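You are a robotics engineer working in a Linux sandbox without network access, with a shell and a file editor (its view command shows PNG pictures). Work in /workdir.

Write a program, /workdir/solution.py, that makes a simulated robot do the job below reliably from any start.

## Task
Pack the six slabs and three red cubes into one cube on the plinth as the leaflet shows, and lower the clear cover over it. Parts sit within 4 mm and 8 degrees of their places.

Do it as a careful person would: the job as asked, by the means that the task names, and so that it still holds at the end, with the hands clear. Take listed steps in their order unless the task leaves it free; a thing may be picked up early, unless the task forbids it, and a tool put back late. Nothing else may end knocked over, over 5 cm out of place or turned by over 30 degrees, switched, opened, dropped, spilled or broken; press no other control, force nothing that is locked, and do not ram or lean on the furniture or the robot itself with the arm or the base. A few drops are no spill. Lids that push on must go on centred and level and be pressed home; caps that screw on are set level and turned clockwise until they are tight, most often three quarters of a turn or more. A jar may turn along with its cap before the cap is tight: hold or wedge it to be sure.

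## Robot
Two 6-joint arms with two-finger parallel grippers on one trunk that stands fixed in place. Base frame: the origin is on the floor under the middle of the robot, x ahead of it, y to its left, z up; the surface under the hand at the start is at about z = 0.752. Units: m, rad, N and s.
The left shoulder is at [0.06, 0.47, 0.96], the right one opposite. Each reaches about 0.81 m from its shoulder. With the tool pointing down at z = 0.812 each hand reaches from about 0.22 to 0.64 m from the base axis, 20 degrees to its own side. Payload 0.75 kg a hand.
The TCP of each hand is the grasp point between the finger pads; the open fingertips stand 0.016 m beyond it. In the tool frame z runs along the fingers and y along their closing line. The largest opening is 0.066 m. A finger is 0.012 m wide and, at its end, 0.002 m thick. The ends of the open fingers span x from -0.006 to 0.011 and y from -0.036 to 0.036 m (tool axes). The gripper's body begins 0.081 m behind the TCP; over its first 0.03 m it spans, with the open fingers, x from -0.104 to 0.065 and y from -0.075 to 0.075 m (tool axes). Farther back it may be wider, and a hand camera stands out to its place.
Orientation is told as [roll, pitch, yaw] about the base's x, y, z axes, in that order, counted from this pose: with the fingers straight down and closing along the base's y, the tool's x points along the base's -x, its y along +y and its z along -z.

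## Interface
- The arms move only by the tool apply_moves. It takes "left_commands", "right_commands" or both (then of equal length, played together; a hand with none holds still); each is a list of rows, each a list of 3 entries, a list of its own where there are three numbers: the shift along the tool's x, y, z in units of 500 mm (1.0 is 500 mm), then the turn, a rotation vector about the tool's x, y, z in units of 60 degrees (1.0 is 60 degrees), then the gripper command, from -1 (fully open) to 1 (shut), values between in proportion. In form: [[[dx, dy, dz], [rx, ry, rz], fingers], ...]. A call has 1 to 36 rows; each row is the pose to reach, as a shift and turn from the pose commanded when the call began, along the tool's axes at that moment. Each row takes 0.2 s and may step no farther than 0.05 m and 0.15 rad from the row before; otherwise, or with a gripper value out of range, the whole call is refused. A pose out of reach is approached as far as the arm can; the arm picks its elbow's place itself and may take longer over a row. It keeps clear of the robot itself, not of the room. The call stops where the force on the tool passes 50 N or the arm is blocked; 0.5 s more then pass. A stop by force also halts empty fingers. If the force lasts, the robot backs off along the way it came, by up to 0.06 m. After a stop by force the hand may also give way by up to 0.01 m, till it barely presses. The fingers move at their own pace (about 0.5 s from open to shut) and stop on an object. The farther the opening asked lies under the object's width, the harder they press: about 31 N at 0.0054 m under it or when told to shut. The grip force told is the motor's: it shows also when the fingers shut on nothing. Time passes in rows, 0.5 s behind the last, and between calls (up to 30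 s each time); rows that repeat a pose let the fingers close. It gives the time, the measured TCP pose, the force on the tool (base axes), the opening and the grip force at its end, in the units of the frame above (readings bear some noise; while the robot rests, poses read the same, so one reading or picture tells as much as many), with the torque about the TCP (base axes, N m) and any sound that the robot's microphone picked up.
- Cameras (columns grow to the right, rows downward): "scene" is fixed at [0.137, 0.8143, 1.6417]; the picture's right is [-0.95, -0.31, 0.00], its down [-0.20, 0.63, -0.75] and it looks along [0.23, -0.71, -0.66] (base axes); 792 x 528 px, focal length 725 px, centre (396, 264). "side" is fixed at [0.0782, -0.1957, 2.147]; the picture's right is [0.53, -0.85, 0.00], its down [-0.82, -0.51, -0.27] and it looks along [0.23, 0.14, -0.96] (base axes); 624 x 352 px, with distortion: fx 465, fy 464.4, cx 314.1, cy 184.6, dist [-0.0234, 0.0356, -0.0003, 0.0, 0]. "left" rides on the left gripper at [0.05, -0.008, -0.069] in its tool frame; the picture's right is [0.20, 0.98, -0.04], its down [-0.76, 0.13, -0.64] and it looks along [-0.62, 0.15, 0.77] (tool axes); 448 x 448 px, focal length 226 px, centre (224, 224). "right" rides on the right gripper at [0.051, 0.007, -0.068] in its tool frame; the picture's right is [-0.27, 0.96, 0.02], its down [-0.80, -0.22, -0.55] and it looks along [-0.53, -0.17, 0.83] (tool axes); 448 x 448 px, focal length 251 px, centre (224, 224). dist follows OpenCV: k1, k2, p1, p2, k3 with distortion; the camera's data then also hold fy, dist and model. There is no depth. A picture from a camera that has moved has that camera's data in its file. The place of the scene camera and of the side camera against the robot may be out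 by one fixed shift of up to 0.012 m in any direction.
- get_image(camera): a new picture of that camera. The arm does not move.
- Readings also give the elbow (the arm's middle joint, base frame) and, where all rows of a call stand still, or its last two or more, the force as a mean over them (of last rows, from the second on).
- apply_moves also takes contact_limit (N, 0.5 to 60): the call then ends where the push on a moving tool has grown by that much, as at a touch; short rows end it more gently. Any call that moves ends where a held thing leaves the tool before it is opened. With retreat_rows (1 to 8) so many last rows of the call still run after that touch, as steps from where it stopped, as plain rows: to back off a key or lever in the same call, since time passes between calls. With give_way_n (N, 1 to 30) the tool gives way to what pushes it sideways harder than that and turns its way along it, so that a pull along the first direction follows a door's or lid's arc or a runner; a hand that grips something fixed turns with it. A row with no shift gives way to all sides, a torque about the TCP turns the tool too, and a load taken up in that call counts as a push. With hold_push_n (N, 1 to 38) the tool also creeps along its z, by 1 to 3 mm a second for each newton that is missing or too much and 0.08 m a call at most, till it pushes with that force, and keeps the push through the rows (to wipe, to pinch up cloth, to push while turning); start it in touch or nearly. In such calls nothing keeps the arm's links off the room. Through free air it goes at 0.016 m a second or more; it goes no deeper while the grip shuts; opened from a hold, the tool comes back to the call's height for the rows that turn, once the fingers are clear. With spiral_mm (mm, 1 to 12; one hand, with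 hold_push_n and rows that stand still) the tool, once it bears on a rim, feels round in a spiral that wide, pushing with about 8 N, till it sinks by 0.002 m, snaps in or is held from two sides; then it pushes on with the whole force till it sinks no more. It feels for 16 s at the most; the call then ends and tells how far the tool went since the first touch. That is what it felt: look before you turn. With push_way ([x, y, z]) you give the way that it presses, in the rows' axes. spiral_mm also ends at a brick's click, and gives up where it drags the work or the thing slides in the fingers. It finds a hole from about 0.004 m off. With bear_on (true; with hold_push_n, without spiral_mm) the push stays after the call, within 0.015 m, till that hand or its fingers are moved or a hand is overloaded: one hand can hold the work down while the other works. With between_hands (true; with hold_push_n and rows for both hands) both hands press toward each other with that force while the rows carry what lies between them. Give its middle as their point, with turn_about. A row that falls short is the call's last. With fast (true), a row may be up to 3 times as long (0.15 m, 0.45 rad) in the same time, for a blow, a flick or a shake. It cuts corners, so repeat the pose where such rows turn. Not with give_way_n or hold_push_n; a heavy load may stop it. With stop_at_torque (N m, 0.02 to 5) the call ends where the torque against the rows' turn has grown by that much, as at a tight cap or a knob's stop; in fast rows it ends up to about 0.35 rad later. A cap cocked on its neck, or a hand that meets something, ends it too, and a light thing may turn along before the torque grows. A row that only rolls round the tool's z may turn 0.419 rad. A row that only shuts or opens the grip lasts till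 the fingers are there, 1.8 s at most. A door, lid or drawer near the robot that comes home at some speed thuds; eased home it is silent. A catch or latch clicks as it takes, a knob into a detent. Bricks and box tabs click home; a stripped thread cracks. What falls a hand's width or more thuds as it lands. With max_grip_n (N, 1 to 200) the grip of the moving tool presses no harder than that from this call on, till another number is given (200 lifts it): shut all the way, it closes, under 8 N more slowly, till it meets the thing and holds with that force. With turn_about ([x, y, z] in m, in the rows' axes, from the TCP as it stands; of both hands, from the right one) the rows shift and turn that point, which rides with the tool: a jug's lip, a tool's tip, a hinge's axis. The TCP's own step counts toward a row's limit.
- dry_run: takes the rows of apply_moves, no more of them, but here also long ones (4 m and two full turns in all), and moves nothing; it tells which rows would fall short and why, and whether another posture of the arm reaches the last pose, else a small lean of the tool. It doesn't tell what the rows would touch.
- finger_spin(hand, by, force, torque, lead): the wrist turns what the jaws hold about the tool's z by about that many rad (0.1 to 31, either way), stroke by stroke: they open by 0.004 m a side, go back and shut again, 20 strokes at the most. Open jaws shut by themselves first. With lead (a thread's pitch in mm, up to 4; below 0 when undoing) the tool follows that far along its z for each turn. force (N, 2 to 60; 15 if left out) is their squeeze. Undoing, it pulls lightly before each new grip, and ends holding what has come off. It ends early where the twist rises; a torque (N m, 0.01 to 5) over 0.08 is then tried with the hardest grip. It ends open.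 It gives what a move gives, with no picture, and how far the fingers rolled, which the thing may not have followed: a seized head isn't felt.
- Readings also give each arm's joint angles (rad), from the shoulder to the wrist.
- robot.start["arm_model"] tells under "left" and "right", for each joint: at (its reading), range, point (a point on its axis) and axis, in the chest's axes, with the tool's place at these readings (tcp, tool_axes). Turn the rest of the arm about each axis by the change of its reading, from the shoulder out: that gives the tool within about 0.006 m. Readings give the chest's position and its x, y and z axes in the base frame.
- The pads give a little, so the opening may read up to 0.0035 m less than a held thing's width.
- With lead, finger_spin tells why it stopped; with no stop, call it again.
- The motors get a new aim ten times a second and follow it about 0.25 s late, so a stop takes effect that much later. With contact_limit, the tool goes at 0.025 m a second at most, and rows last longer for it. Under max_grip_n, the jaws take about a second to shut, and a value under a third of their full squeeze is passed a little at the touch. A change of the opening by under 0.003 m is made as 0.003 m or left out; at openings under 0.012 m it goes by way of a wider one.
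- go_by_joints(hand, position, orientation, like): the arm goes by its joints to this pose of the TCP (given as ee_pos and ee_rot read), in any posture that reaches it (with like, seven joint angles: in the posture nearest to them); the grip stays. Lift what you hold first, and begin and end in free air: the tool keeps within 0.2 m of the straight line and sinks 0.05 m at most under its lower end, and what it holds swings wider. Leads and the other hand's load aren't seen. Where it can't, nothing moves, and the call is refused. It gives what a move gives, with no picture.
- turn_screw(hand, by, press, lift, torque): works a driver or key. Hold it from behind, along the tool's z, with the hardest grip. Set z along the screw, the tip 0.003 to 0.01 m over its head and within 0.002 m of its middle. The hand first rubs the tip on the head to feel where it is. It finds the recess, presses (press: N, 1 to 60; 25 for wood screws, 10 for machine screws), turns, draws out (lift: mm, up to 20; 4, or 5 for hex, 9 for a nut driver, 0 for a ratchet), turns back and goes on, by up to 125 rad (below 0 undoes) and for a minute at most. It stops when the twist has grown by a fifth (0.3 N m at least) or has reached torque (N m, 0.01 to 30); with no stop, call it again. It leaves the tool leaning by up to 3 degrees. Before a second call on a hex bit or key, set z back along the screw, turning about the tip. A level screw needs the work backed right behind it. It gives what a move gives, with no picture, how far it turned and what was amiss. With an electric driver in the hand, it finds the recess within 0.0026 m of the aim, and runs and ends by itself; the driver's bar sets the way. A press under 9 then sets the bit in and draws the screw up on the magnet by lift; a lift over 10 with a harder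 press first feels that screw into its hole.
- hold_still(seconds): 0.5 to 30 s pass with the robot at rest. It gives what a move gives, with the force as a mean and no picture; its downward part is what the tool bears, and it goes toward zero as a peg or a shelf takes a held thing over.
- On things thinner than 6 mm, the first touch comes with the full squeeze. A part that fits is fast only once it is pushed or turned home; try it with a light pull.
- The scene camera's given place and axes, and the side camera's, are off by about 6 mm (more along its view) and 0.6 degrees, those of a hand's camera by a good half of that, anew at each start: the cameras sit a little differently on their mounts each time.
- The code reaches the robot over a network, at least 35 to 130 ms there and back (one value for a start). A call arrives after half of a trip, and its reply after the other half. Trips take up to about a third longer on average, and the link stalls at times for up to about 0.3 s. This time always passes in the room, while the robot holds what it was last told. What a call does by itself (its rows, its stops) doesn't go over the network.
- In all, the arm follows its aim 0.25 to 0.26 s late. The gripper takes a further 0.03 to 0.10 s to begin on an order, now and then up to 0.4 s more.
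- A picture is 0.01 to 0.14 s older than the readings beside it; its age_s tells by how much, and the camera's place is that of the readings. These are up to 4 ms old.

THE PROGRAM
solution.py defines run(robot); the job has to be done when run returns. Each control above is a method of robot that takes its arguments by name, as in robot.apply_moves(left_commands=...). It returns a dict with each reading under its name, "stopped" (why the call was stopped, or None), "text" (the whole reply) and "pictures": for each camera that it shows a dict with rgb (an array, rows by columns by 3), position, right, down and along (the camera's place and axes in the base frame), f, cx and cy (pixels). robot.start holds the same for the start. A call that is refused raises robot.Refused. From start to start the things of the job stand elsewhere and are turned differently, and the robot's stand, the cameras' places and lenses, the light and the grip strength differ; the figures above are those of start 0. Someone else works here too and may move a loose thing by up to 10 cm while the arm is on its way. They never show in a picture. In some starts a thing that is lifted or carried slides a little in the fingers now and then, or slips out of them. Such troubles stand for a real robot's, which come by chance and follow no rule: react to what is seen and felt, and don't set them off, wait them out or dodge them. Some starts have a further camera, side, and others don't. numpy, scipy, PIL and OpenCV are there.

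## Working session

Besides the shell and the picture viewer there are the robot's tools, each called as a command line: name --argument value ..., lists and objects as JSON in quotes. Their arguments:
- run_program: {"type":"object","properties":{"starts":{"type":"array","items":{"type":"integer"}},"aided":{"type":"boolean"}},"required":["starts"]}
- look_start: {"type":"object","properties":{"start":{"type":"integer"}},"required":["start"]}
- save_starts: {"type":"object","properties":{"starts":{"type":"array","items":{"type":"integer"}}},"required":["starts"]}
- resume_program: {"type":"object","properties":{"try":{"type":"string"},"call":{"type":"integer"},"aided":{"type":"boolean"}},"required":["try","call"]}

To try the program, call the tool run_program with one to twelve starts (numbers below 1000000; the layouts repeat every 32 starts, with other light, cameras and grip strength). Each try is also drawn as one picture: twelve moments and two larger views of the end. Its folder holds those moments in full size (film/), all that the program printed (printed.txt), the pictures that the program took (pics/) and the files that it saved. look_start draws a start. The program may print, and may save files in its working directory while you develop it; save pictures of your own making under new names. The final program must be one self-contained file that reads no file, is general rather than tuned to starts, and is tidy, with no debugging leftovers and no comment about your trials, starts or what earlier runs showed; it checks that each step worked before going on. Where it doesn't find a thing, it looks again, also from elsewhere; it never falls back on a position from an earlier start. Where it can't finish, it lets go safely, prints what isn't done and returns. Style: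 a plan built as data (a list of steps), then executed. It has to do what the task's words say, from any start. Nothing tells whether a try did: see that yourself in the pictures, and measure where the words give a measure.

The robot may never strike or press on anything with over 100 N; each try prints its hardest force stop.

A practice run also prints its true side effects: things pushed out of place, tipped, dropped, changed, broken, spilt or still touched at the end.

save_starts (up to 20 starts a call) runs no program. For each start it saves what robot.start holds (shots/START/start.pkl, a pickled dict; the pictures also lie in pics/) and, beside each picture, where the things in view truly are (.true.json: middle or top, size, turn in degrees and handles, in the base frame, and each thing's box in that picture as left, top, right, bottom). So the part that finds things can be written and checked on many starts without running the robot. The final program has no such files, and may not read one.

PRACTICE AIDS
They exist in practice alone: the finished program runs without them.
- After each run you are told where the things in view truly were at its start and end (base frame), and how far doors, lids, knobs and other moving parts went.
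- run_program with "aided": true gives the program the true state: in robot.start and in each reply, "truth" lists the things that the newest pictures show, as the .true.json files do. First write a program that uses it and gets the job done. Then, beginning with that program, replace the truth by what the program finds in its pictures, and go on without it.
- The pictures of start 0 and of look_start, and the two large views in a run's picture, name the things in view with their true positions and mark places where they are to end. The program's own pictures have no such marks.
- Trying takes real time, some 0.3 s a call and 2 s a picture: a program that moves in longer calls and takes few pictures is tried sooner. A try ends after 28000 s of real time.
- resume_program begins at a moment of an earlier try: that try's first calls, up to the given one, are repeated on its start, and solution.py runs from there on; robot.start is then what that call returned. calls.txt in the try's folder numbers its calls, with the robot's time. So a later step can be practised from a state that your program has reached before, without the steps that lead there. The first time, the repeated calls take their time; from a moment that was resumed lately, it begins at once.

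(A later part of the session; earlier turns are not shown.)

View /workdir/tmp/a.png

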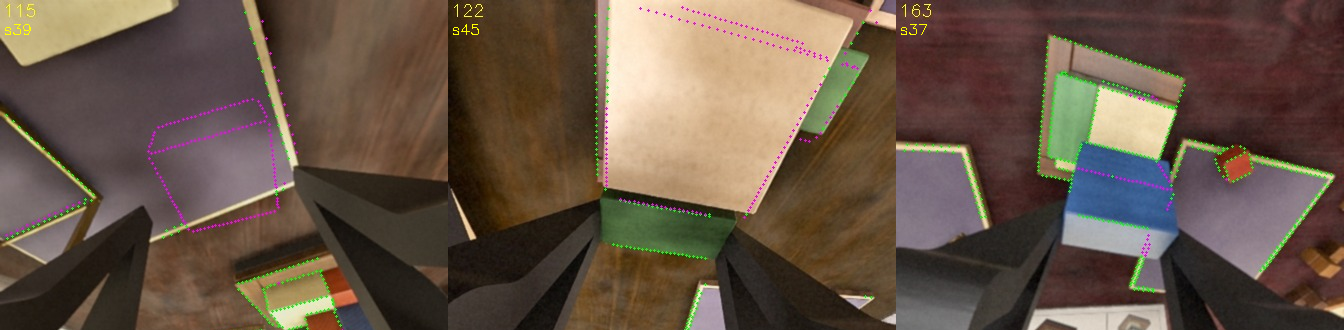

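```bash
cd /workdir && wc -l src/*.py && cat src/f_job.py
```

```text
  191 src/a_geometry.py
  221 src/b_belief.py
  439 src/c_vision.py
  152 src/d_arm.py
  372 src/e_worker.py
  365 src/f_job.py
 1740 total
# --------------------------------------------------------------------------------------- job

# A part's place is given by its lowest cell and its cells along x, y and z. It goes there by a
# "way" of offsets from that place, each with a tolerance (mm): down beside its neighbours, then
# over to them. The fingers reach "depth" down its sides.
Part = namedtuple("Part", "colour corner cells depth way")

LEAFLET = [
    Part("cream", (1, 0, 0), (2, 2, 1), 14, ((-3, 3, 8, 1.5), (-3, 3, 0, 3), (1, -1, 0, 3))),
    Part("red", (0, 0, 0), (1, 1, 1), 13, ((-4, 3, 9, 2), (1.5, 3, 7, 1.2), (1.5, 3, 0, 3), (0.5, -1, 0, 3))),
    Part("red", (1, 1, 1), (1, 1, 1), 14, ((-0.7, 0.7, 3, 3), (-0.7, 0.7, 1, 0.9))),
    Part("green", (1, 2, 0), (2, 1, 2), 16, ((-3, 5, 9, 2), (-3, -1.5, 7, 1.2), (-3, -1.5, 0, 3), (1, -0.5, 0, 3))),
    Part("blue", (0, 1, 0), (1, 2, 2), 16, ((-5, 4, 9, 2), (1.5, -1.5, 7, 1.4), (1.5, -1.5, 0, 3))),
    Part("cream", (0, 1, 2), (2, 2, 1), 14, ((0.5, -0.5, 3, 3), (0.5, -0.5, 1, 0.9))),
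    Part("green", (0, 0, 1), (2, 1, 2), 16, ((0.5, -5, 18, 2), (0.5, -4, 3, 3), (0.5, -0.3, 1, 0.9))),
    Part("blue", (2, 0, 1), (1, 2, 2), 16, ((5, -4, 18, 2), (4, -3, 3, 3), (0.4, -0.4, 1, 0.9))),
    Part("red", (2, 2, 2), (1, 1, 1), 7, ((4, 4, 13.5, 3), (0.5, 0.5, 13.5, 0.9))),
]
UPPER = [part for part in LEAFLET if part.corner[2] + part.cells[2] == 3]
CORE = LEAFLET[2]  # hidden and shut in by the others in the end
NEARLY = (11 * MM, 18 * DEG)  # a part no farther than this from its place can be pushed home
STRETCHES = np.array([(60, 12), (25, 12), (20, 24), (15, 38)]) * MM  # length and height of a push


class Job(Worker):
    def __init__(self, robot):
        super().__init__(robot)
        self.plinth, self.cover = self.scene.plinth, self.scene.cover
        self.origin, self.nudged = None, []
        self.calibrated = self.drawn = self.closed = False

    def survey(self):
        if not self.calibrated:
            for arm in self.arms:
                arm.go_by_joints(arm.rest)
            for arm in self.arms:
                self.use(arm)
                self.calibrate()
                for x, y, distance, heading in ((0.46, 0.2, 0.34, 30), (0.54, 0.14, 0.27, -40), (0.53, 0.27, 0.27, 100),
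                                                (0.38, 0.27, 0.28, 20), (0.39, 0.12, 0.28, 10), (0.42, 0.01, 0.28, 40)):
                    self.look_at(np.array([x, y * arm.sign, self.floor()]), distance, heading * DEG)
            self.calibrated = True
        self.find_all()
        self.search("board")
        self.origin = self.plinth.place()[:3, 3]

    def surveyed(self):
        return self.origin is not None

    def calibrate(self):
        """Finds how the hand's camera sits from where it sees the fingers, against the leaflet.

        A glint on a finger can mislead, so the fit that suits most of the pictures is kept.
        """
        arm, shots, results = self.arm, [], []
        for yaw, roll, opening in ((22, 0, 0.4), (12, 30, 0.55), (5, 0, 0.7), (12, -30, 0.85), (12, 0, 1)):
            ahead = rotation(-yaw * DEG * arm.sign * Z) @ rotation(-35 * DEG * Y) @ rotation(roll * DEG * Z)
            arm.move(pose((0.52, 0.1 * arm.sign - 0.04, self.floor() + 0.21), ahead @ FINGERS_DOWN))
            arm.set_opening(opening * WIDEST)
            shots.append((finger_shape(arm.opening), View(self.picture(), arm)))
        before = self.belief.state()
        for first, depth in itertools.product(range(len(shots)), (-2, -1, 0, 1, 2)):
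            arm.camera.correct(depth * arm.depthwise)
            merit = 0
            for arm.fingers.shape, view in shots[first:] + shots[:first]:
                state = self.belief.state()
                match, = self.scene.match(view, [arm.fingers])
                merit += match.found
                if match.found < 0.82:
                    self.belief.restore(state)
            results.append((merit, self.belief.state()))
            self.belief.restore(before)
        self.belief.restore(max(results, key=lambda result: result[0])[1])
        trace("calibrate", arm, results)

    def slide_route(self, prices):
        """The plinth's best way, by two straight legs, to a place; "prices" rates the places."""
        place, step = self.plinth.place(), 6 * MM
        rim = np.vstack([np.linspace(a, b, 12) for _, a, b in sides(self.plinth.half())]) - 6 * MM * Z
        shifts = grid(np.arange(-45, 46), np.arange(-25, 26), (0,)) * step
        rooms = self.scene.clearance(carry(place, rim) + shifts[:, None], [self.plinth] + self.on_plinth())
        tolls = (np.maximum(10 * MM - rooms, 0) / (5 * MM)).reshape(91, 51) ** 2
        ends = prices(place[:3, 3] + shifts) + (np.maximum(0.02 - rooms, 0) / 0.01) ** 2
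        routes = []
        for index in np.argsort(ends + 5 * norm(shifts, axis=1))[:40]:
            bends = np.vstack([shifts[index], shifts[::3]])
            ways = np.concatenate([np.linspace(0 * bends, bends, 15), np.linspace(bends, shifts[index], 15)])
            cells = np.int32(np.round(ways / step))
            legs = np.repeat([norm(bends, axis=1), norm(bends - shifts[index], axis=1)], 15, 0) / 15
            costs = (legs * (5 + 30 * tolls[cells[..., 0] + 45, cells[..., 1] + 25])).sum(0) + ends[index]
            costs[0] -= 0.05
            routes.append((costs.min(), [bends[costs.argmin()], shifts[index]]))
        return [moved(place, shift) for shift in min(routes, key=lambda route: route[0])[1]]

    def on_plinth(self):
        inward = inverse(self.plinth.place())
        return [body for body in self.scene.known() if body.kind not in FLAT and body is not self.held
                and (abs(inward @ body.place())[:2, 3] < self.plinth.half()[:2] + 8 * MM).all()]

    def draw_plinth(self):
        """Slides the plinth, held by its rim, to where both hands can work on it upright."""
        def prices(spots):
            reach = np.max([norm((spots - arm.shoulder)[:, :2], axis=1) + 0.015 * arm.sign for arm in self.arms], 0)
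            return (np.maximum(reach - 0.545, 0) / 0.015) ** 2 + (np.maximum(0.345 - spots[:, 0], 0) / 0.018) ** 2

        self.inspect(self.plinth)
        self.find_all()
        for body in self.on_plinth():
            self.set_aside(body)
        route = self.slide_route(prices)
        trace("route", route)
        stops = [inverse(self.table.place()) @ moved(start, share * (end - start)[:3, 3])
                 for start, end in zip([self.plinth.place()] + route, route) for share in (0.33, 0.67, 1)]
        seats = [(stop, 60 * norm(stop - stops[-1])) for stop in stops]
        grip = self.choose([self.plinth], lambda _: seats, self.table, RIM_HEIGHT)
        if not grip:
            return self.make_room([self.plinth])
        self.take(grip)
        self.look()
        way = [*itertools.takewhile(lambda stop: stop is not grip.seat, stops), grip.seat]
        self.arm.move(*(self.table.place() @ stop @ inverse(self.plinth.value) for stop in way), step=8 * MM)
        self.look()
        self.let_go(self.table)
        self.plinth.pin([2, 3, 4], twist(self.plinth.value, grip.seat)[2:5], [0.3 * MM, 0.1 * DEG, 0.1 * DEG])
        self.drawn = self.inspect(self.plinth) and norm(twist(self.plinth.place(), route[-1])[:2]) < 15 * MM

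    def plinth_drawn(self):
        return self.drawn

    def make_room(self, bodies):
        """Sets aside the loose thing that is nearest to one of these bodies."""
        def distance(other):
            return min(norm((other.place() - body.place())[:2, 3]) - body.half()[0] for body in bodies) - other.half()[0]

        loose = [body for body in self.scene.known() if body.kind not in FLAT and body not in bodies + self.on_plinth()]
        if not any(self.set_aside(body) for body in sorted(loose, key=distance) if distance(body) < 0.05):
            raise Setback(f"there is no way to take the {bodies[0].kind} thing")

    def seat(self, part):
        """The pose of a part's place, in the plinth's frame."""
        middle = (np.array(part.corner) + np.array(part.cells) / 2 - (1.5, 1.5, 0)) * CELL
        middle[2] += PLINTH_HEIGHT / 2 - RIM_HEIGHT
        return pose(middle * self.scene.size.value, rotation(90 * DEG * Z * (part.cells[0] < part.cells[1])))

    def misfit(self, body, seat):
        """The shift and turn from a seat on the plinth to a body, in the plinth's axes."""
        place, form = inverse(self.plinth.place()) @ body.place(), FORMS[body.kind][0]
        return min((twist(seat @ pose(axes=turn), place) for turn in fitting_turns(body, form)), key=norm)

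    def occupant(self, part, shift=3.5 * MM, turn=6.5 * DEG):
        """The body that is in a part's place, within these limits, or None."""
        for body in self.on_plinth():
            if body.kind == part.colour and body.missed < 2:
                miss = self.misfit(body, self.seat(part))
                if norm(miss[:3]) < shift and norm(miss[3:]) < turn:
                    return body
        return None

    def packed(self, part):
        """Once the cube is whole, a part that stands out a little is left to be squared up."""
        return self.closed or bool(self.occupant(part)) or all(self.occupant(other, 6 * MM, 9 * DEG) for other in LEAFLET)

    def audit(self, body):
        """Looks anew at all that is on the plinth, and notes which parts lie flat or are wedged."""
        for other in self.on_plinth():
            other.attach(self.plinth)
            other.loosen(other.wander(0.7))
        self.plinth.loosen(self.plinth.wander(1))
        self.inspect(body, 3, carry(self.plinth.place(), (0.02 + 0.004 * len(self.on_plinth())) * Z))
        occupants = {part: self.occupant(part, *NEARLY) for part in LEAFLET}
        for part, other in occupants.items():
            if other and other.freedom is LOOSE:
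                miss = self.misfit(other, self.seat(part))
                if part.corner[2] or abs(miss[2]) < 1.8 * MM and norm(miss[3:5]) * other.half()[0] < 1.2 * MM:
                    other.pin([2, 3, 4], -miss[2:5], [0.4 * MM, 0.3 * DEG, 0.3 * DEG])
                    other.freedom = LEVEL
        lowest = {part: other for part, other in occupants.items() if other and other.freedom is not LOOSE and part.corner[2] == 0}
        full = sum(part.cells[0] * part.cells[1] for part in lowest if self.packed(part)) == 9
        for part, other in lowest.items():
            if full and other.freedom is LEVEL:
                other.loosen(other.wander(0.5))
                other.pin([0, 1, 5], -self.misfit(other, self.seat(part))[[0, 1, 5]], [0.5 * MM, 0.5 * MM, 0.5 * DEG])
            other.freedom = WEDGED if full else LEVEL
        if all(occupants.values()):
            occupants[CORE].reset(self.seat(CORE), WEDGED)
        trace("audit", self)

    def nudge(self, part, axis):
        """Pushes a part along one of the plinth's axes into its place; tells if there was a way to."""
        body = self.occupant(part, *NEARLY)
        miss = self.misfit(body, self.seat(part))
        self.nudged.append((part, axis))
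        shift = np.eye(3)[axis] * (np.copysign(0.2 * MM, miss[axis]) - miss[axis])
        if not self.shove(body, self.plinth.place() @ moved(body.value, shift, -miss[3:]), 15 * MM, body):
            return False
        self.audit(body)
        return True

    def pack(self, part):
        """Puts a part in its place, or does the next thing that this needs."""
        def seats(body):
            return [(self.seat(part) @ pose(axes=turn), 0) for turn in fitting_turns(body, FORMS[part.colour][0]) if turn[2, 2] == 1]

        self.find_all()
        earlier = [self.occupant(other) for other in LEAFLET[:LEAFLET.index(part)]]
        if not all(earlier) or self.packed(part):
            return
        near = self.occupant(part, *NEARLY)
        if near and near.freedom is LEVEL:
            axis = abs(self.misfit(near, self.seat(part))[:2]).argmax()
            if any(self.nudge(*push) for push in self.bulges() + [(part, axis)]):
                return
        strays = sorted(set(self.on_plinth()) - set(earlier), key=lambda body: -body.place()[2, 3])
        spare = strays or [body for body in self.scene.known(part.colour) if body not in earlier]
        grip = None
        if len(strays) < 2 and spare[0].kind == part.colour:
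            grip = self.choose(spare, seats, self.plinth, part.depth * MM, (part.way[-1][2] + 2) * MM)
        if not grip:
            return any(self.set_aside(body) for body in spare) or self.make_room(spare)
        self.take(grip)
        tops = [(inverse(self.plinth.place()) @ body.place())[2, 3] + body.half()[2] for body in earlier]
        foot = self.seat(part)[2, 3] - grip.body.half()[2]
        clear = max(max(tops + [0]) - foot, 8 * MM) / MM + 7
        if not self.place(grip.seat, self.plinth, [(*part.way[0][:2], clear, 1.5), *part.way]):
            raise Setback("the part caught on something")
        if part.corner[2] == 0:
            self.arm.sink(2.5 * MM)
        self.let_go(self.plinth)
        grip.body.correct(np.r_[-part.way[-1][2] * MM * Z, 0, 0, 0])
        self.audit(grip.body)

    def bulges(self):
        """The upper parts that stand out of the cube, the worst first, each with the axis."""
        found = {}
        for part, axis in itertools.product(UPPER, (0, 1)):
            if body := self.occupant(part, *NEARLY):
                corners = carry(inverse(self.plinth.place()) @ body.place(), body.corners())
                allowed = (1.9 + 0.3 * self.nudged.count((part, axis)) ** 3) * MM
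                found[part, axis] = abs(corners[:, axis]).max() - 1.5 * CELL * self.scene.size.value[0] - allowed
        return [push for push in sorted(found, key=found.get, reverse=True) if found[push] > 0]

    def square_up(self):
        self.nudge(*self.bulges()[0])

    def squared(self):
        return self.closed or not self.bulges()

    def cover_seat(self):
        return pose((PLINTH_HEIGHT + COVER_HEIGHT) / 2 * Z * self.scene.size.value)

    def lower_cover(self):
        self.closed = False
        self.find_all()
        if not all(map(self.packed, LEAFLET)):
            return
        parts = {part: self.occupant(part, *NEARLY) for part in LEAFLET}
        corners = np.vstack([carry(body.value, body.corners()) for body in parts.values()])
        middle = (corners.min(0) + corners.max(0)) / 2
        seats = [(self.cover_seat() @ pose(axes=turn), 0) for turn in fitting_turns(self.cover, self.cover.shape)]
        grip = self.choose([self.cover], lambda _: seats, self.plinth, 14 * MM)
        if not grip:
            return self.set_aside(self.cover) or self.make_room([self.cover])
        self.take(grip)
        top = (3 * CELL - RIM_HEIGHT) * self.scene.size.value[2] / MM
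        entry = [(*middle[:2] / MM, top + rise, tolerance) for rise, tolerance in ((21, 2), (8, 3), (4, 0.9), (0, 0.99), (-4, 0.99))]
        way = entry + [(*middle[:2] / MM / 2, top - 22, 1.5), (0, 0, 15, 1.5), (0, 0, 0.5, 1.6)]
        if not any(self.place(grip.seat, self.plinth, way) for _ in range(2)):
            raise Setback("the cover caught on something")
        self.arm.sink(2.5 * MM)
        self.let_go(self.plinth)
        self.sighted.clear()
        self.audit(self.cover)
        for part in UPPER:
            parts[part].missed += 2 * (parts[part] not in self.sighted)
        self.closed = self.cover_sits() and all(map(self.packed, LEAFLET))

    def cover_sits(self, shift=5 * MM):
        miss = self.misfit(self.cover, self.cover_seat())
        return not self.cover.missed and norm(miss[:2]) < shift and abs(miss[2]) < 3 * MM and norm(miss[3:]) < 5 * DEG

    def covered(self):
        return self.closed and self.cover_sits(7 * MM)

    def return_plinth(self):
        """Pushes the plinth one stretch of the way back. Pushed at its foot, the cover holds the parts flush."""
        self.search("plinth")
        route = self.slide_route(lambda spots: (norm((spots - self.origin)[:, :2], axis=1) / 0.03) ** 8)
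        trace("route", route)
        bend, end = ((goal - self.plinth.place())[:3, 3] for goal in route)
        shift = bend if norm(bend) > 0.02 else end
        if not any(self.shove(self.cover, moved(resting(self.cover), shift * min(1, most / norm(shift))), height, self.plinth)
                   for most, height in STRETCHES):
            raise Setback("there is no room to push the plinth")
        self.cover.loosen(self.cover.wander(2))
        self.audit(self.cover)

    def plinth_returned(self):
        return self.surveyed() and norm((self.plinth.place()[:3, 3] - self.origin)[:2]) < 0.038

    def centre_cover(self):
        miss = self.misfit(self.cover, self.cover_seat())
        seat = moved(self.cover.value, -miss[:3], -miss[3:])
        grip = self.choose([self.cover], lambda _: [(seat, 0)], self.plinth, 14 * MM)
        if not grip:
            raise Setback("the cover's knob is out of reach")
        self.take(grip)
        self.steer(lambda: self.plinth.place() @ seat @ inverse(self.cover.value), self.cover.value[:3, 3], 1 * MM)
        self.let_go(self.plinth)
        self.audit(self.cover)

    def cover_centred(self):
        return self.cover_sits(2.2 * MM)

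    def recover(self):
        """After a setback: frees the hand and sees what became of the work."""
        if self.held:
            self.free_hand()
        if self.drawn and self.search("plinth") and self.on_plinth():
            self.audit(self.plinth)

    def withdraw(self):
        if self.held:
            self.free_hand()
        self.use(None)


# A step is given up after so many "tries". If it is "vital", the job then ends.
Step = namedtuple("Step", "name action done details tries vital", defaults=((), 7, True))

PLAN = [
    Step("find the things of the job", Job.survey, Job.surveyed, tries=3),
    Step("draw the plinth into reach", Job.draw_plinth, Job.plinth_drawn, vital=False),
    *(Step(f"pack the {part.colour} part at cell {part.corner}", Job.pack, Job.packed, (part,)) for part in LEAFLET),
    Step("square up the cube", Job.square_up, Job.squared, tries=16, vital=False),
    Step("lower the cover over the cube", Job.lower_cover, Job.covered),
    Step("push the plinth back to where it stood", Job.return_plinth, Job.plinth_returned, tries=9, vital=False),
    Step("centre the cover", Job.centre_cover, Job.cover_centred, tries=3, vital=False),
]


def run(robot):
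    """Always works at the first step that is not done, so that what came undone is mended."""
    job, tries, upset = Job(robot), {step: step.tries for step in PLAN}, False

    def undone():
        return [step for step in PLAN if not step.done(job, *step.details)]

    while (step := next((step for step in undone() if tries[step] or step.vital), None)) and tries[step]:
        tries[step] -= 1
        trace("step", job, step)
        try:
            if upset:
                job.recover()
            upset = False
            if not step.done(job, *step.details):
                step.action(job, *step.details)
        except (Setback, robot.Refused) as setback:
            print(f"Setback in '{step.name}': {setback}")
            upset = True
    left = [step.name for step in undone()]
    try:
        job.withdraw()
    except (Setback, robot.Refused):
        left.append("take the hands clear")
    print("Not done: " + "; ".join(left) if left else "The cube is packed and covered.")
```

```bash
cd /workdir && cat src/e_worker.py
```

```text
# ---------------------------------------------------------------------------------- handling

# "hold" is the tool's pose in the body's frame, "seat" the body's pose where it is to go.
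Grip = namedtuple("Grip", "arm body hold width opening seat")
CUBE_TURNS = Rotation.create_group("O").as_matrix().round()
LEANS = np.array([0, 10, -10, 18, -18, 25, -25, 32, -32, 38, -38, 45, -45]) * DEG


def resting(body):
    """A body's pose, set level if it nearly is."""
    place = body.place()
    tilt = np.cross(place[:3, 2], Z)
    return moved(place, turn=tilt) if norm(tilt) < 5 * DEG else place


def holds(body, depth):
    """Ways to take a body from above: the tool's pose in its frame, the width taken, a price."""
    half, scale = body.half(), body.size.value[0]
    for yaw in np.arange(0, 360, 15 if body.kind == "cover" else 90) * DEG:
        along, across, _ = rotation(yaw * Z).T
        if body.kind == "cover":
            spots, width = [body.shape.solids[0].sum(0) * Z * scale], 2 * KNOB_RADIUS * scale
        elif body.kind == "plinth":
            width = (PLINTH_HALF - RECESS_HALF) * scale
            spots = [half * Z + sign * across * (half[0] - width / 2) for sign in (-1, 1)]
        else:
            spots, width = [half * Z], 2 * abs(across) @ half
        offsets = {"cover": (0,), "plinth": (0, -18, 18)}.get(body.kind, (0, -4, 4))
        for spot, offset, lean in itertools.product(spots, offsets, LEANS):
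            axes = rotation(yaw * Z) @ rotation(lean * Y) @ FINGERS_DOWN
            rise = PAD_HALF * (np.cos(lean) + abs(np.sin(lean))) - depth
            pad = axes @ (PAD_MIDDLE, 0, FINGERTIP - PAD_HALF)
            yield pose(spot + offset * MM * along + rise * Z - pad, axes), width, 0.15 * bool(offset)


def pushes(body, height):
    """Ways to push a body, on a side or astride a corner: tool pose, direction, opening, price.

    The fingers lean away so that their tips touch. Only a low body may be met at its upper edge.
    """
    half, spacing = body.half(), 45 if body.kind == "cover" else 90
    for yaw, side, lean in itertools.product(range(0, 360, spacing), (-1, 1), np.arange(-15, 45, 5) * DEG):
        ahead, across, _ = rotation(yaw * DEG * Z).T
        opening = min(2 * abs(across) @ half - 14 * MM, WIDEST - 2 * MM)
        overhang = np.tan(np.arctan(FLARE[side]) - lean)
        if overhang < -0.04 or height > half[2]:
            gap = max(0, overhang) * (2 * half[2] - height) - opening / 2 * (yaw % 90 > 0)
            spot = (height - half[2]) * Z - ahead * (abs(ahead) @ half + gap)
            axes = rotation(yaw * DEG * Z) @ rotation(-lean * Y) @ FINGERS_DOWN * (-side, -side, 1)
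            tip = axes @ (PAD_MIDDLE + side * PAD_HALF, 0, FINGERTIP)
            yield pose(spot - tip, axes), ahead, opening, 4 * max(0, overhang + 0.09) - 1.2 * (yaw % 90 > 0)


class Worker:
    """Looks at things, takes them and sets them down."""

    def __init__(self, robot):
        self.robot, self.belief = robot, Belief()
        self.arms = [Arm(robot, self.belief, side) for side in ("left", "right")]
        self.scene = Scene(self.belief)
        self.table = self.scene.table
        self.arm = self.held = self.width = None
        self.failed, self.seen, self.sighted = [], {}, set()

    def floor(self):
        return self.table.place()[2, 3]

    def picture(self):
        return self.robot.get_image(camera=self.arm.side)["pictures"][self.arm.side]

    def look(self, sought=None):
        """Takes a picture with the working hand and returns the bodies seen in it."""
        self.scene.sought = sought
        picture = self.picture()
        self.arm.follow(camera_pose(picture) @ inverse(self.arm.bracket))
        trace("picture", self, picture)
        self.seen = self.scene.track(View(picture, self.arm))
        self.sighted.update(self.seen)
        trace("looked", self, picture)
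        return self.seen

    def use(self, arm):
        """Changes the working hand; the other one waits at its side."""
        if self.arm not in (None, arm):
            self.travel(self.arm.rest)
        self.arm = arm
        if arm:
            arm.settle()

    def travel(self, goal):
        """Goes up, across at a height that clears everything, and down to a pose."""
        arm, start = self.arm, self.arm.tool.place()
        hull = arm.hull(arm.opening)
        if self.held:
            hull = np.vstack([hull, carry(self.held.value, grid(*[np.linspace(-1, 1, 5)] * 3) * self.held.half())])
        bottoms = [carry(end, hull)[:, 2].min() for end in (start, goal)]
        for height in self.floor() + np.arange(65, 200, 10) * MM:
            up, over = (arm.drawn_in(moved(end, max(0, height - bottom) * Z)) for end, bottom in zip((start, goal), bottoms))
            way = [arm.linkage.forward(angles + arm.linkage.value)[0] for angles in arm.line(over, arm.solve(up), 15 * MM)]
            if self.scene.clearance(np.vstack([carry(tool, hull) for tool in way]), [self.held]) > 14 * MM:
                break
        arm.move(up, over, goal)

    def look_at(self, point, distance, heading, sought=None):
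        """Looks at a point from above, over the fingers. "heading" counts from the arm's own direction."""
        arm = self.arm
        outward = unit((point - arm.shoulder) * (X + Y))
        for farther, lean in itertools.product((0, 0.03, 0.07), np.arange(0, 55, 6) * DEG):
            sight = carry(arm.bracket, unit(np.array([0, -0.5, 1])) * (distance + farther))
            axes = (rotation(np.cross(outward, Z) * lean)
                    @ rotation((np.arctan2(outward[1], outward[0]) + heading * arm.sign) * Z) @ FINGERS_DOWN)
            goal = pose(point - axes @ sight, axes)
            if arm.reaches(goal) and self.scene.clearance(carry(goal, arm.hull(WIDEST))) > 12 * MM:
                self.travel(goal)
                if arm.grip > -1:
                    arm.set_opening(WIDEST)
                return self.look(sought)
        return []

    def nearer_arm(self, point):
        return min(self.arms, key=lambda arm: norm(point - arm.shoulder) - 0.12 * (arm is self.arm))

    def inspect(self, body, times=2, middle=None):
        """Looks at a body, or at a point near it, from several sides; tells if it was seen so often."""
        distance = 0.145 + norm(body.half()) if middle is None else 0.19
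        middle = body.place()[:3, 3] if middle is None else middle
        self.use(self.nearer_arm(middle))
        turned = heading_of(-self.arm.tool.place()[:3, 0]) - heading_of(middle - self.arm.shoulder)
        heading = np.clip((turned * self.arm.sign + np.pi) % (2 * np.pi) - np.pi, -2.4, 2.4)
        for turn in np.array([0, 70, 140, 210]) * DEG:
            times -= body in self.look_at(middle, distance, heading - np.copysign(turn, heading))
            if not times or body.missed > 2:
                break
        return not times

    def search(self, kind):
        """Looks round till all things of a kind were seen from several sides; tells if they were."""
        bodies = [body for body in self.scene.bodies if body.kind == kind]
        outlooks = [(spot, heading) for heading in (40, -50, 120)
                    for spot in grid((0.3, 0.43, 0.55), np.linspace(-0.34, 0.34, 5), (self.floor(),))]
        for count in range(60):
            for body in bodies:
                if body.known and (body.missed or len(body.seen_from) < 3):
                    self.inspect(body)
                    body.known, body.missed = body.missed < 2 and len(body.seen_from) >= 2, 0
            lost = [body.place()[:3, 3] for body in bodies if not body.known]
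            if not lost:
                return True
            last = np.r_[np.clip(lost[0][:2], (0.27, -0.4), (0.58, 0.4)), self.floor()]
            outlooks.sort(key=lambda outlook: norm(outlook[0] - last) + 0.2 * (outlook[1] == 120))
            spot, heading = outlooks.pop(0) if count % 4 > 1 else (last, (20 + 70 * count + 130) % 260 - 130)
            self.use(self.nearer_arm(spot))
            self.look_at(spot, 0.26, heading * DEG, kind)
        return False

    def find_all(self):
        for kind in KIT:
            if kind != "board" and not self.search(kind):
                raise Setback(f"a {kind} thing is not to be found")

    def choose(self, bodies, seats, parent, depth, drop=0):
        """The best grip that takes one of the bodies to one of its seats in a parent frame, or None."""
        options, floor = [], self.floor()
        for arm, body in itertools.product(self.arms, bodies):
            start, ends = resting(body), [(seat, price, parent.place() @ moved(seat, drop * Z)) for seat, price in seats(body)]
            for hold, width, cost in holds(body, depth):
                tool = start @ hold
                if arm.stretch(tool) < 0.98:
                    cost += (15 * max(0, arm.stretch(tool) - 0.94) + 3 * (1 + tool[2, 2]) + 0.3 * (arm is not self.arm)
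                             + 2 * self.failures(tool))
                    for seat, price, place in ends:
                        end = place @ hold
                        if end[2, 2] < -0.6 and arm.stretch(end) < 0.96:
                            price += cost + 6 * (1 + end[2, 2]) + 25 * max(0, arm.stretch(end) - 0.92)
                            options.append((price, Grip(arm, body, hold, width, None, seat), tool, end))
        least, best = np.inf, None
        for cost, grip, tool, end in sorted(options, key=lambda option: option[0]):
            if cost > least:
                break
            last_room = self.room(grip.arm, end, grip.width + 6 * MM, [grip.body])
            for gap, price in ((7 * MM, 0), (4.5 * MM, 1)) if last_room > 0.5 * MM else ():
                room = self.room(grip.arm, tool, grip.width + 2 * gap, [grip.body], (0, 0.015, 0.03, 0.06))
                price += cost + 4 * MM / np.clip(room, 1e-6, 6 * MM) - 4 / 6 + 3 * MM / min(last_room, 4 * MM) - 3 / 4
                if room > 0.8 * MM and price < least and grip.arm.reaches(tool) and grip.arm.reaches(end):
                    least, best = price, grip._replace(opening=grip.width + 2 * gap)
                    trace("best", self, best, tool, end, price)
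        trace("grip", best)
        return best

    def failures(self, tool):
        """How often the hand has lately failed at about this pose."""
        return sum(norm(twist(tool, other) * (60, 60, 60, 3, 3, 3)) < 1 for other in self.failed)

    def room(self, arm, tool, opening, ignored, backs=(0,)):
        """How far a hand at a pose, or drawn back from it, stays from the table and from other bodies."""
        hull = np.vstack([carry(tool, arm.hull(opening)) - back * tool[:3, 2] for back in backs])
        return min(self.scene.clearance(hull, ignored), hull[:, 2].min() - self.floor() - 2 * MM)

    def steer(self, goal, point, tolerance, *groups):
        """Looks and trims till a point of the tool is at its place; returns what is left to go.

        Of each group of bodies, one at least has to be seen meanwhile.
        """
        blocked = 0
        for tries_left in range(5, -1, -1):
            if not any(all(seen.keys() & group for group in groups) for seen in (self.look() for _ in range(3))):
                raise Setback("the work is not where it was")
            here = carry(self.arm.tool.place(), point)
            miss = carry(goal(), point) - here
            trace("steer", miss, twist(self.arm.tool.place(), goal())[3:])
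            if norm(miss[:2]) > 15 * MM:
                raise Setback("the work has moved")
            there = norm(np.r_[miss[:2], 0.6 * min(miss[2] + 0.5 * MM, 0)]) < tolerance and -3.2 * MM < miss[2] < Arm.SAG
            blocked = blocked + 1 if miss[2] < -3.2 * MM else 0
            if there or miss[2] < -8 * MM or blocked == 3 or not tries_left:
                return miss
            if norm(miss[:2]) > 8.5 * MM:
                self.arm.move(goal(), step=6 * MM)
            else:
                self.arm.trim(here, miss)

    def take(self, grip):
        """Comes down on a body, watching it, and shuts the fingers on it."""
        arm, body, tip = grip.arm, grip.body, FINGERTIP * Z
        planned = resting(body) @ grip.hold

        def goal(back):
            tool = resting(body) @ grip.hold
            if body.missed or norm(twist(planned, tool) * (1, 1, 1, 0.05, 0.05, 0.05)) > 15 * MM:
                raise Setback(f"the {body.kind} thing is no longer where it was")
            return tool @ pose(-back * Z)

        self.use(arm)
        self.failed.append(planned)
        self.travel(goal(60 * MM))
        self.look()
        arm.set_opening(grip.opening)
        arm.move(goal(24 * MM), step=12 * MM)
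        self.steer(lambda: goal(24 * MM), tip, 2 * MM, [body])
        arm.move(goal(0), step=8 * MM)
        miss = self.steer(lambda: goal(0), tip, 2 * MM)
        if miss[2] < -5 * MM:
            raise Setback("the fingers landed on something")
        body.freedom = body.full_freedom
        if miss[2] < -1 * MM or body.kind in FLAT:
            arm.sink(-miss[2] + 3 * MM * (body.kind in FLAT))
        arm.set_opening(0)
        trace("gripped", grip, arm.opening)
        if not -6 * MM < arm.opening - grip.width < 3 * MM:
            arm.set_opening(grip.opening)
            raise Setback("the fingers did not get it square")
        self.held, self.width, self.failed = body, arm.opening, []
        body.attach(arm.tool)
        body.loosen(spread(1, 0.7, 2, 2))

    def let_go(self, parent, gap=4 * MM):
        """Opens the fingers a little and draws them out."""
        arm, body = self.arm, self.held
        body.attach(parent)
        self.held = None
        arm.set_opening(arm.opening + 3.5 * MM)
        arm.set_opening(self.width + 2 * gap + 2 * MM)
        body.loosen(body.wander(1))
        arm.move(moved(arm.tool.place(), 30 * MM * Z), step=8 * MM)

    def place(self, seat, parent, way):
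        """Leads the held body to a seat by offsets from it, each with a tolerance (mm).

        Fine stretches are made by trimming alone. Tells if it got there without catching on anything.
        """
        arm, body = self.arm, self.held
        riders = [other for other in self.scene.known() if parent in (other, other.parent)]
        groups = () if parent is self.table else ([body], riders)

        def goal(offset):
            return parent.place() @ moved(seat, np.array(offset) * MM) @ inverse(body.value)

        self.travel(goal(way[0][:3] + 12 * Z))
        self.look()
        for *offset, tolerance in way:
            foot = carry(body.value, -(abs(seat[2, :3]) @ body.half()) * seat[2, :3])
            if tolerance >= 1:
                arm.move(goal(offset), step=7 * MM)
            for other in riders if groups else ():
                other.loosen(other.wander(1 if other is parent and other in self.seen else 0.3))
            if self.steer(lambda: goal(offset), foot, tolerance * MM, *groups)[2] < -3.5 * MM:
                return False
        return True

    def free_seats(self, body, form):
        """Poses on free spots of the table in which a body stands as this shape does, with prices."""
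        spots = grid((0.25, 0.28, 0.31, 0.34), np.r_[-0.3:-0.11:0.03, 0.12:0.31:0.03], (form.half[2] * body.size.value[2],))
        rooms = self.scene.clearance(carry(self.table.place(), spots * (X + Y))[:, None] + np.outer((0.005, 0.04), Z), [body])
        prices = (0.08 / np.clip(rooms - norm(form.half[:2]), 1e-3, 0.08)) ** 2 + abs(spots[:, 1]) - 3 * spots[:, 0]
        best = [np.where(spots[:, 1] * sign > 0, prices, np.inf).argmin() for sign in (-1, 1)]
        return [(pose(spots[index], rotation(yaw * Z) @ turn), prices[index])
                for index in best for yaw in np.array([0, 45, 90, 135]) * DEG for turn in fitting_turns(body, form)]

    def set_down(self, seat):
        self.place(seat, self.table, [(0, 0, 14, 5), (0, 0, 0, 5)])
        self.arm.sink(3 * MM)
        self.let_go(self.table)

    def set_aside(self, body):
        """Puts a body, the usual way up, on a free spot of the table; tells if there was a way to."""
        form = FORMS[body.kind][0]
        seats = self.free_seats(body, form)
        grip = self.choose([body], lambda _: seats, self.table, 13 * MM)
        if grip:
            self.take(grip)
            self.set_down(grip.seat)
            body.upright(form)
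            self.inspect(body)
        return bool(grip)

    def free_hand(self):
        """Sets down what the hand still holds, or notes that it has lost it."""
        arm, body = self.arm, self.held
        arm.set_opening(0)
        body.seen_from = []
        if arm.opening < self.width - 4 * MM:
            body.attach(self.table)
            self.held = None
        elif carry(body.place(), body.corners())[:, 2].min() < self.floor() + 8 * MM:
            self.let_go(self.table)
        else:
            ends = [(seat, price, self.table.place() @ seat @ inverse(body.value)) for seat, price in self.free_seats(body, body.shape)]
            self.set_down(min(ends, key=lambda end: end[1] + 100 * (not arm.reaches(end[2]) or self.room(arm, end[2], self.width, [body]) < 0))[0])

    def shove(self, body, goal, height, load):
        """Pushes a body toward a pose with both fingertips, so high up; tells if there was a way to.

        The load is what slides: the body itself or the one that bears it.
        """
        start = pose(body.place()[:3, 3], goal[:3, :3])
        shift, options = (goal - start)[:3, 3] * (X + Y), []
        riders = [load] + self.scene.riders(load)
        for arm, (hold, ahead, opening, cost) in itertools.product(self.arms, pushes(body, height)):
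            aim = unit(shift) @ goal[:3, :3] @ ahead
            ready, touch, end, back = (place @ moved(hold, -gap * MM * ahead) for place, gap in ((start, 10), (start, 0), (goal, 0), (goal, 10)))
            if aim > 0.7 and arm.reaches(ready) and arm.reaches(end):
                room = min(self.room(arm, tool, opening, ignored) for tool, ignored in ((ready, []), (touch, [body]), (end, riders)))
                if room > 2.5 * MM:
                    cost += 0.01 / min(room, 0.01) + end[2, 2] - 20 * aim + 0.3 * (arm is not self.arm) + 2 * self.failures(ready)
                    options.append((cost, arm, opening, ready, end, back))
        if options:
            _, arm, opening, ready, end, back = min(options, key=lambda option: option[0])
            trace("shove", arm.side, body.kind, shift * 1e3, ready[:3, 2] * 100, _)
            self.use(arm)
            self.travel(moved(ready, 60 * MM * Z))
            arm.set_opening(opening)
            arm.move(ready, step=10 * MM)
            if norm(self.steer(lambda: ready, FINGERTIP * Z, 2 * MM)) > 5 * MM:
                self.failed.append(ready)
                raise Setback("the hand did not get behind it")
            try:
                arm.move(end, step=2.5 * MM)
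            finally:
                pushed = max(0, norm(shift) - (end - arm.tool.place())[:3, 3] @ unit(shift))
                load.correct(np.r_[pushed * unit(shift) @ load.ground()[:3, :3], 0, 0, 0])
                load.loosen(load.wander(1 + pushed / 0.02))
            arm.move(back, step=8 * MM)
            arm.move(moved(back, 30 * MM * Z), step=8 * MM)
        return bool(options)


def fitting_turns(body, form):
    """The quarter turns after which a body fills the same box as an upright one of this shape."""
    turns = [turn for turn in CUBE_TURNS if np.allclose(abs(turn) @ body.shape.half, form.half, atol=MM)]
    return [turn for turn in turns if turn[2, 2] == 1] or turns
```

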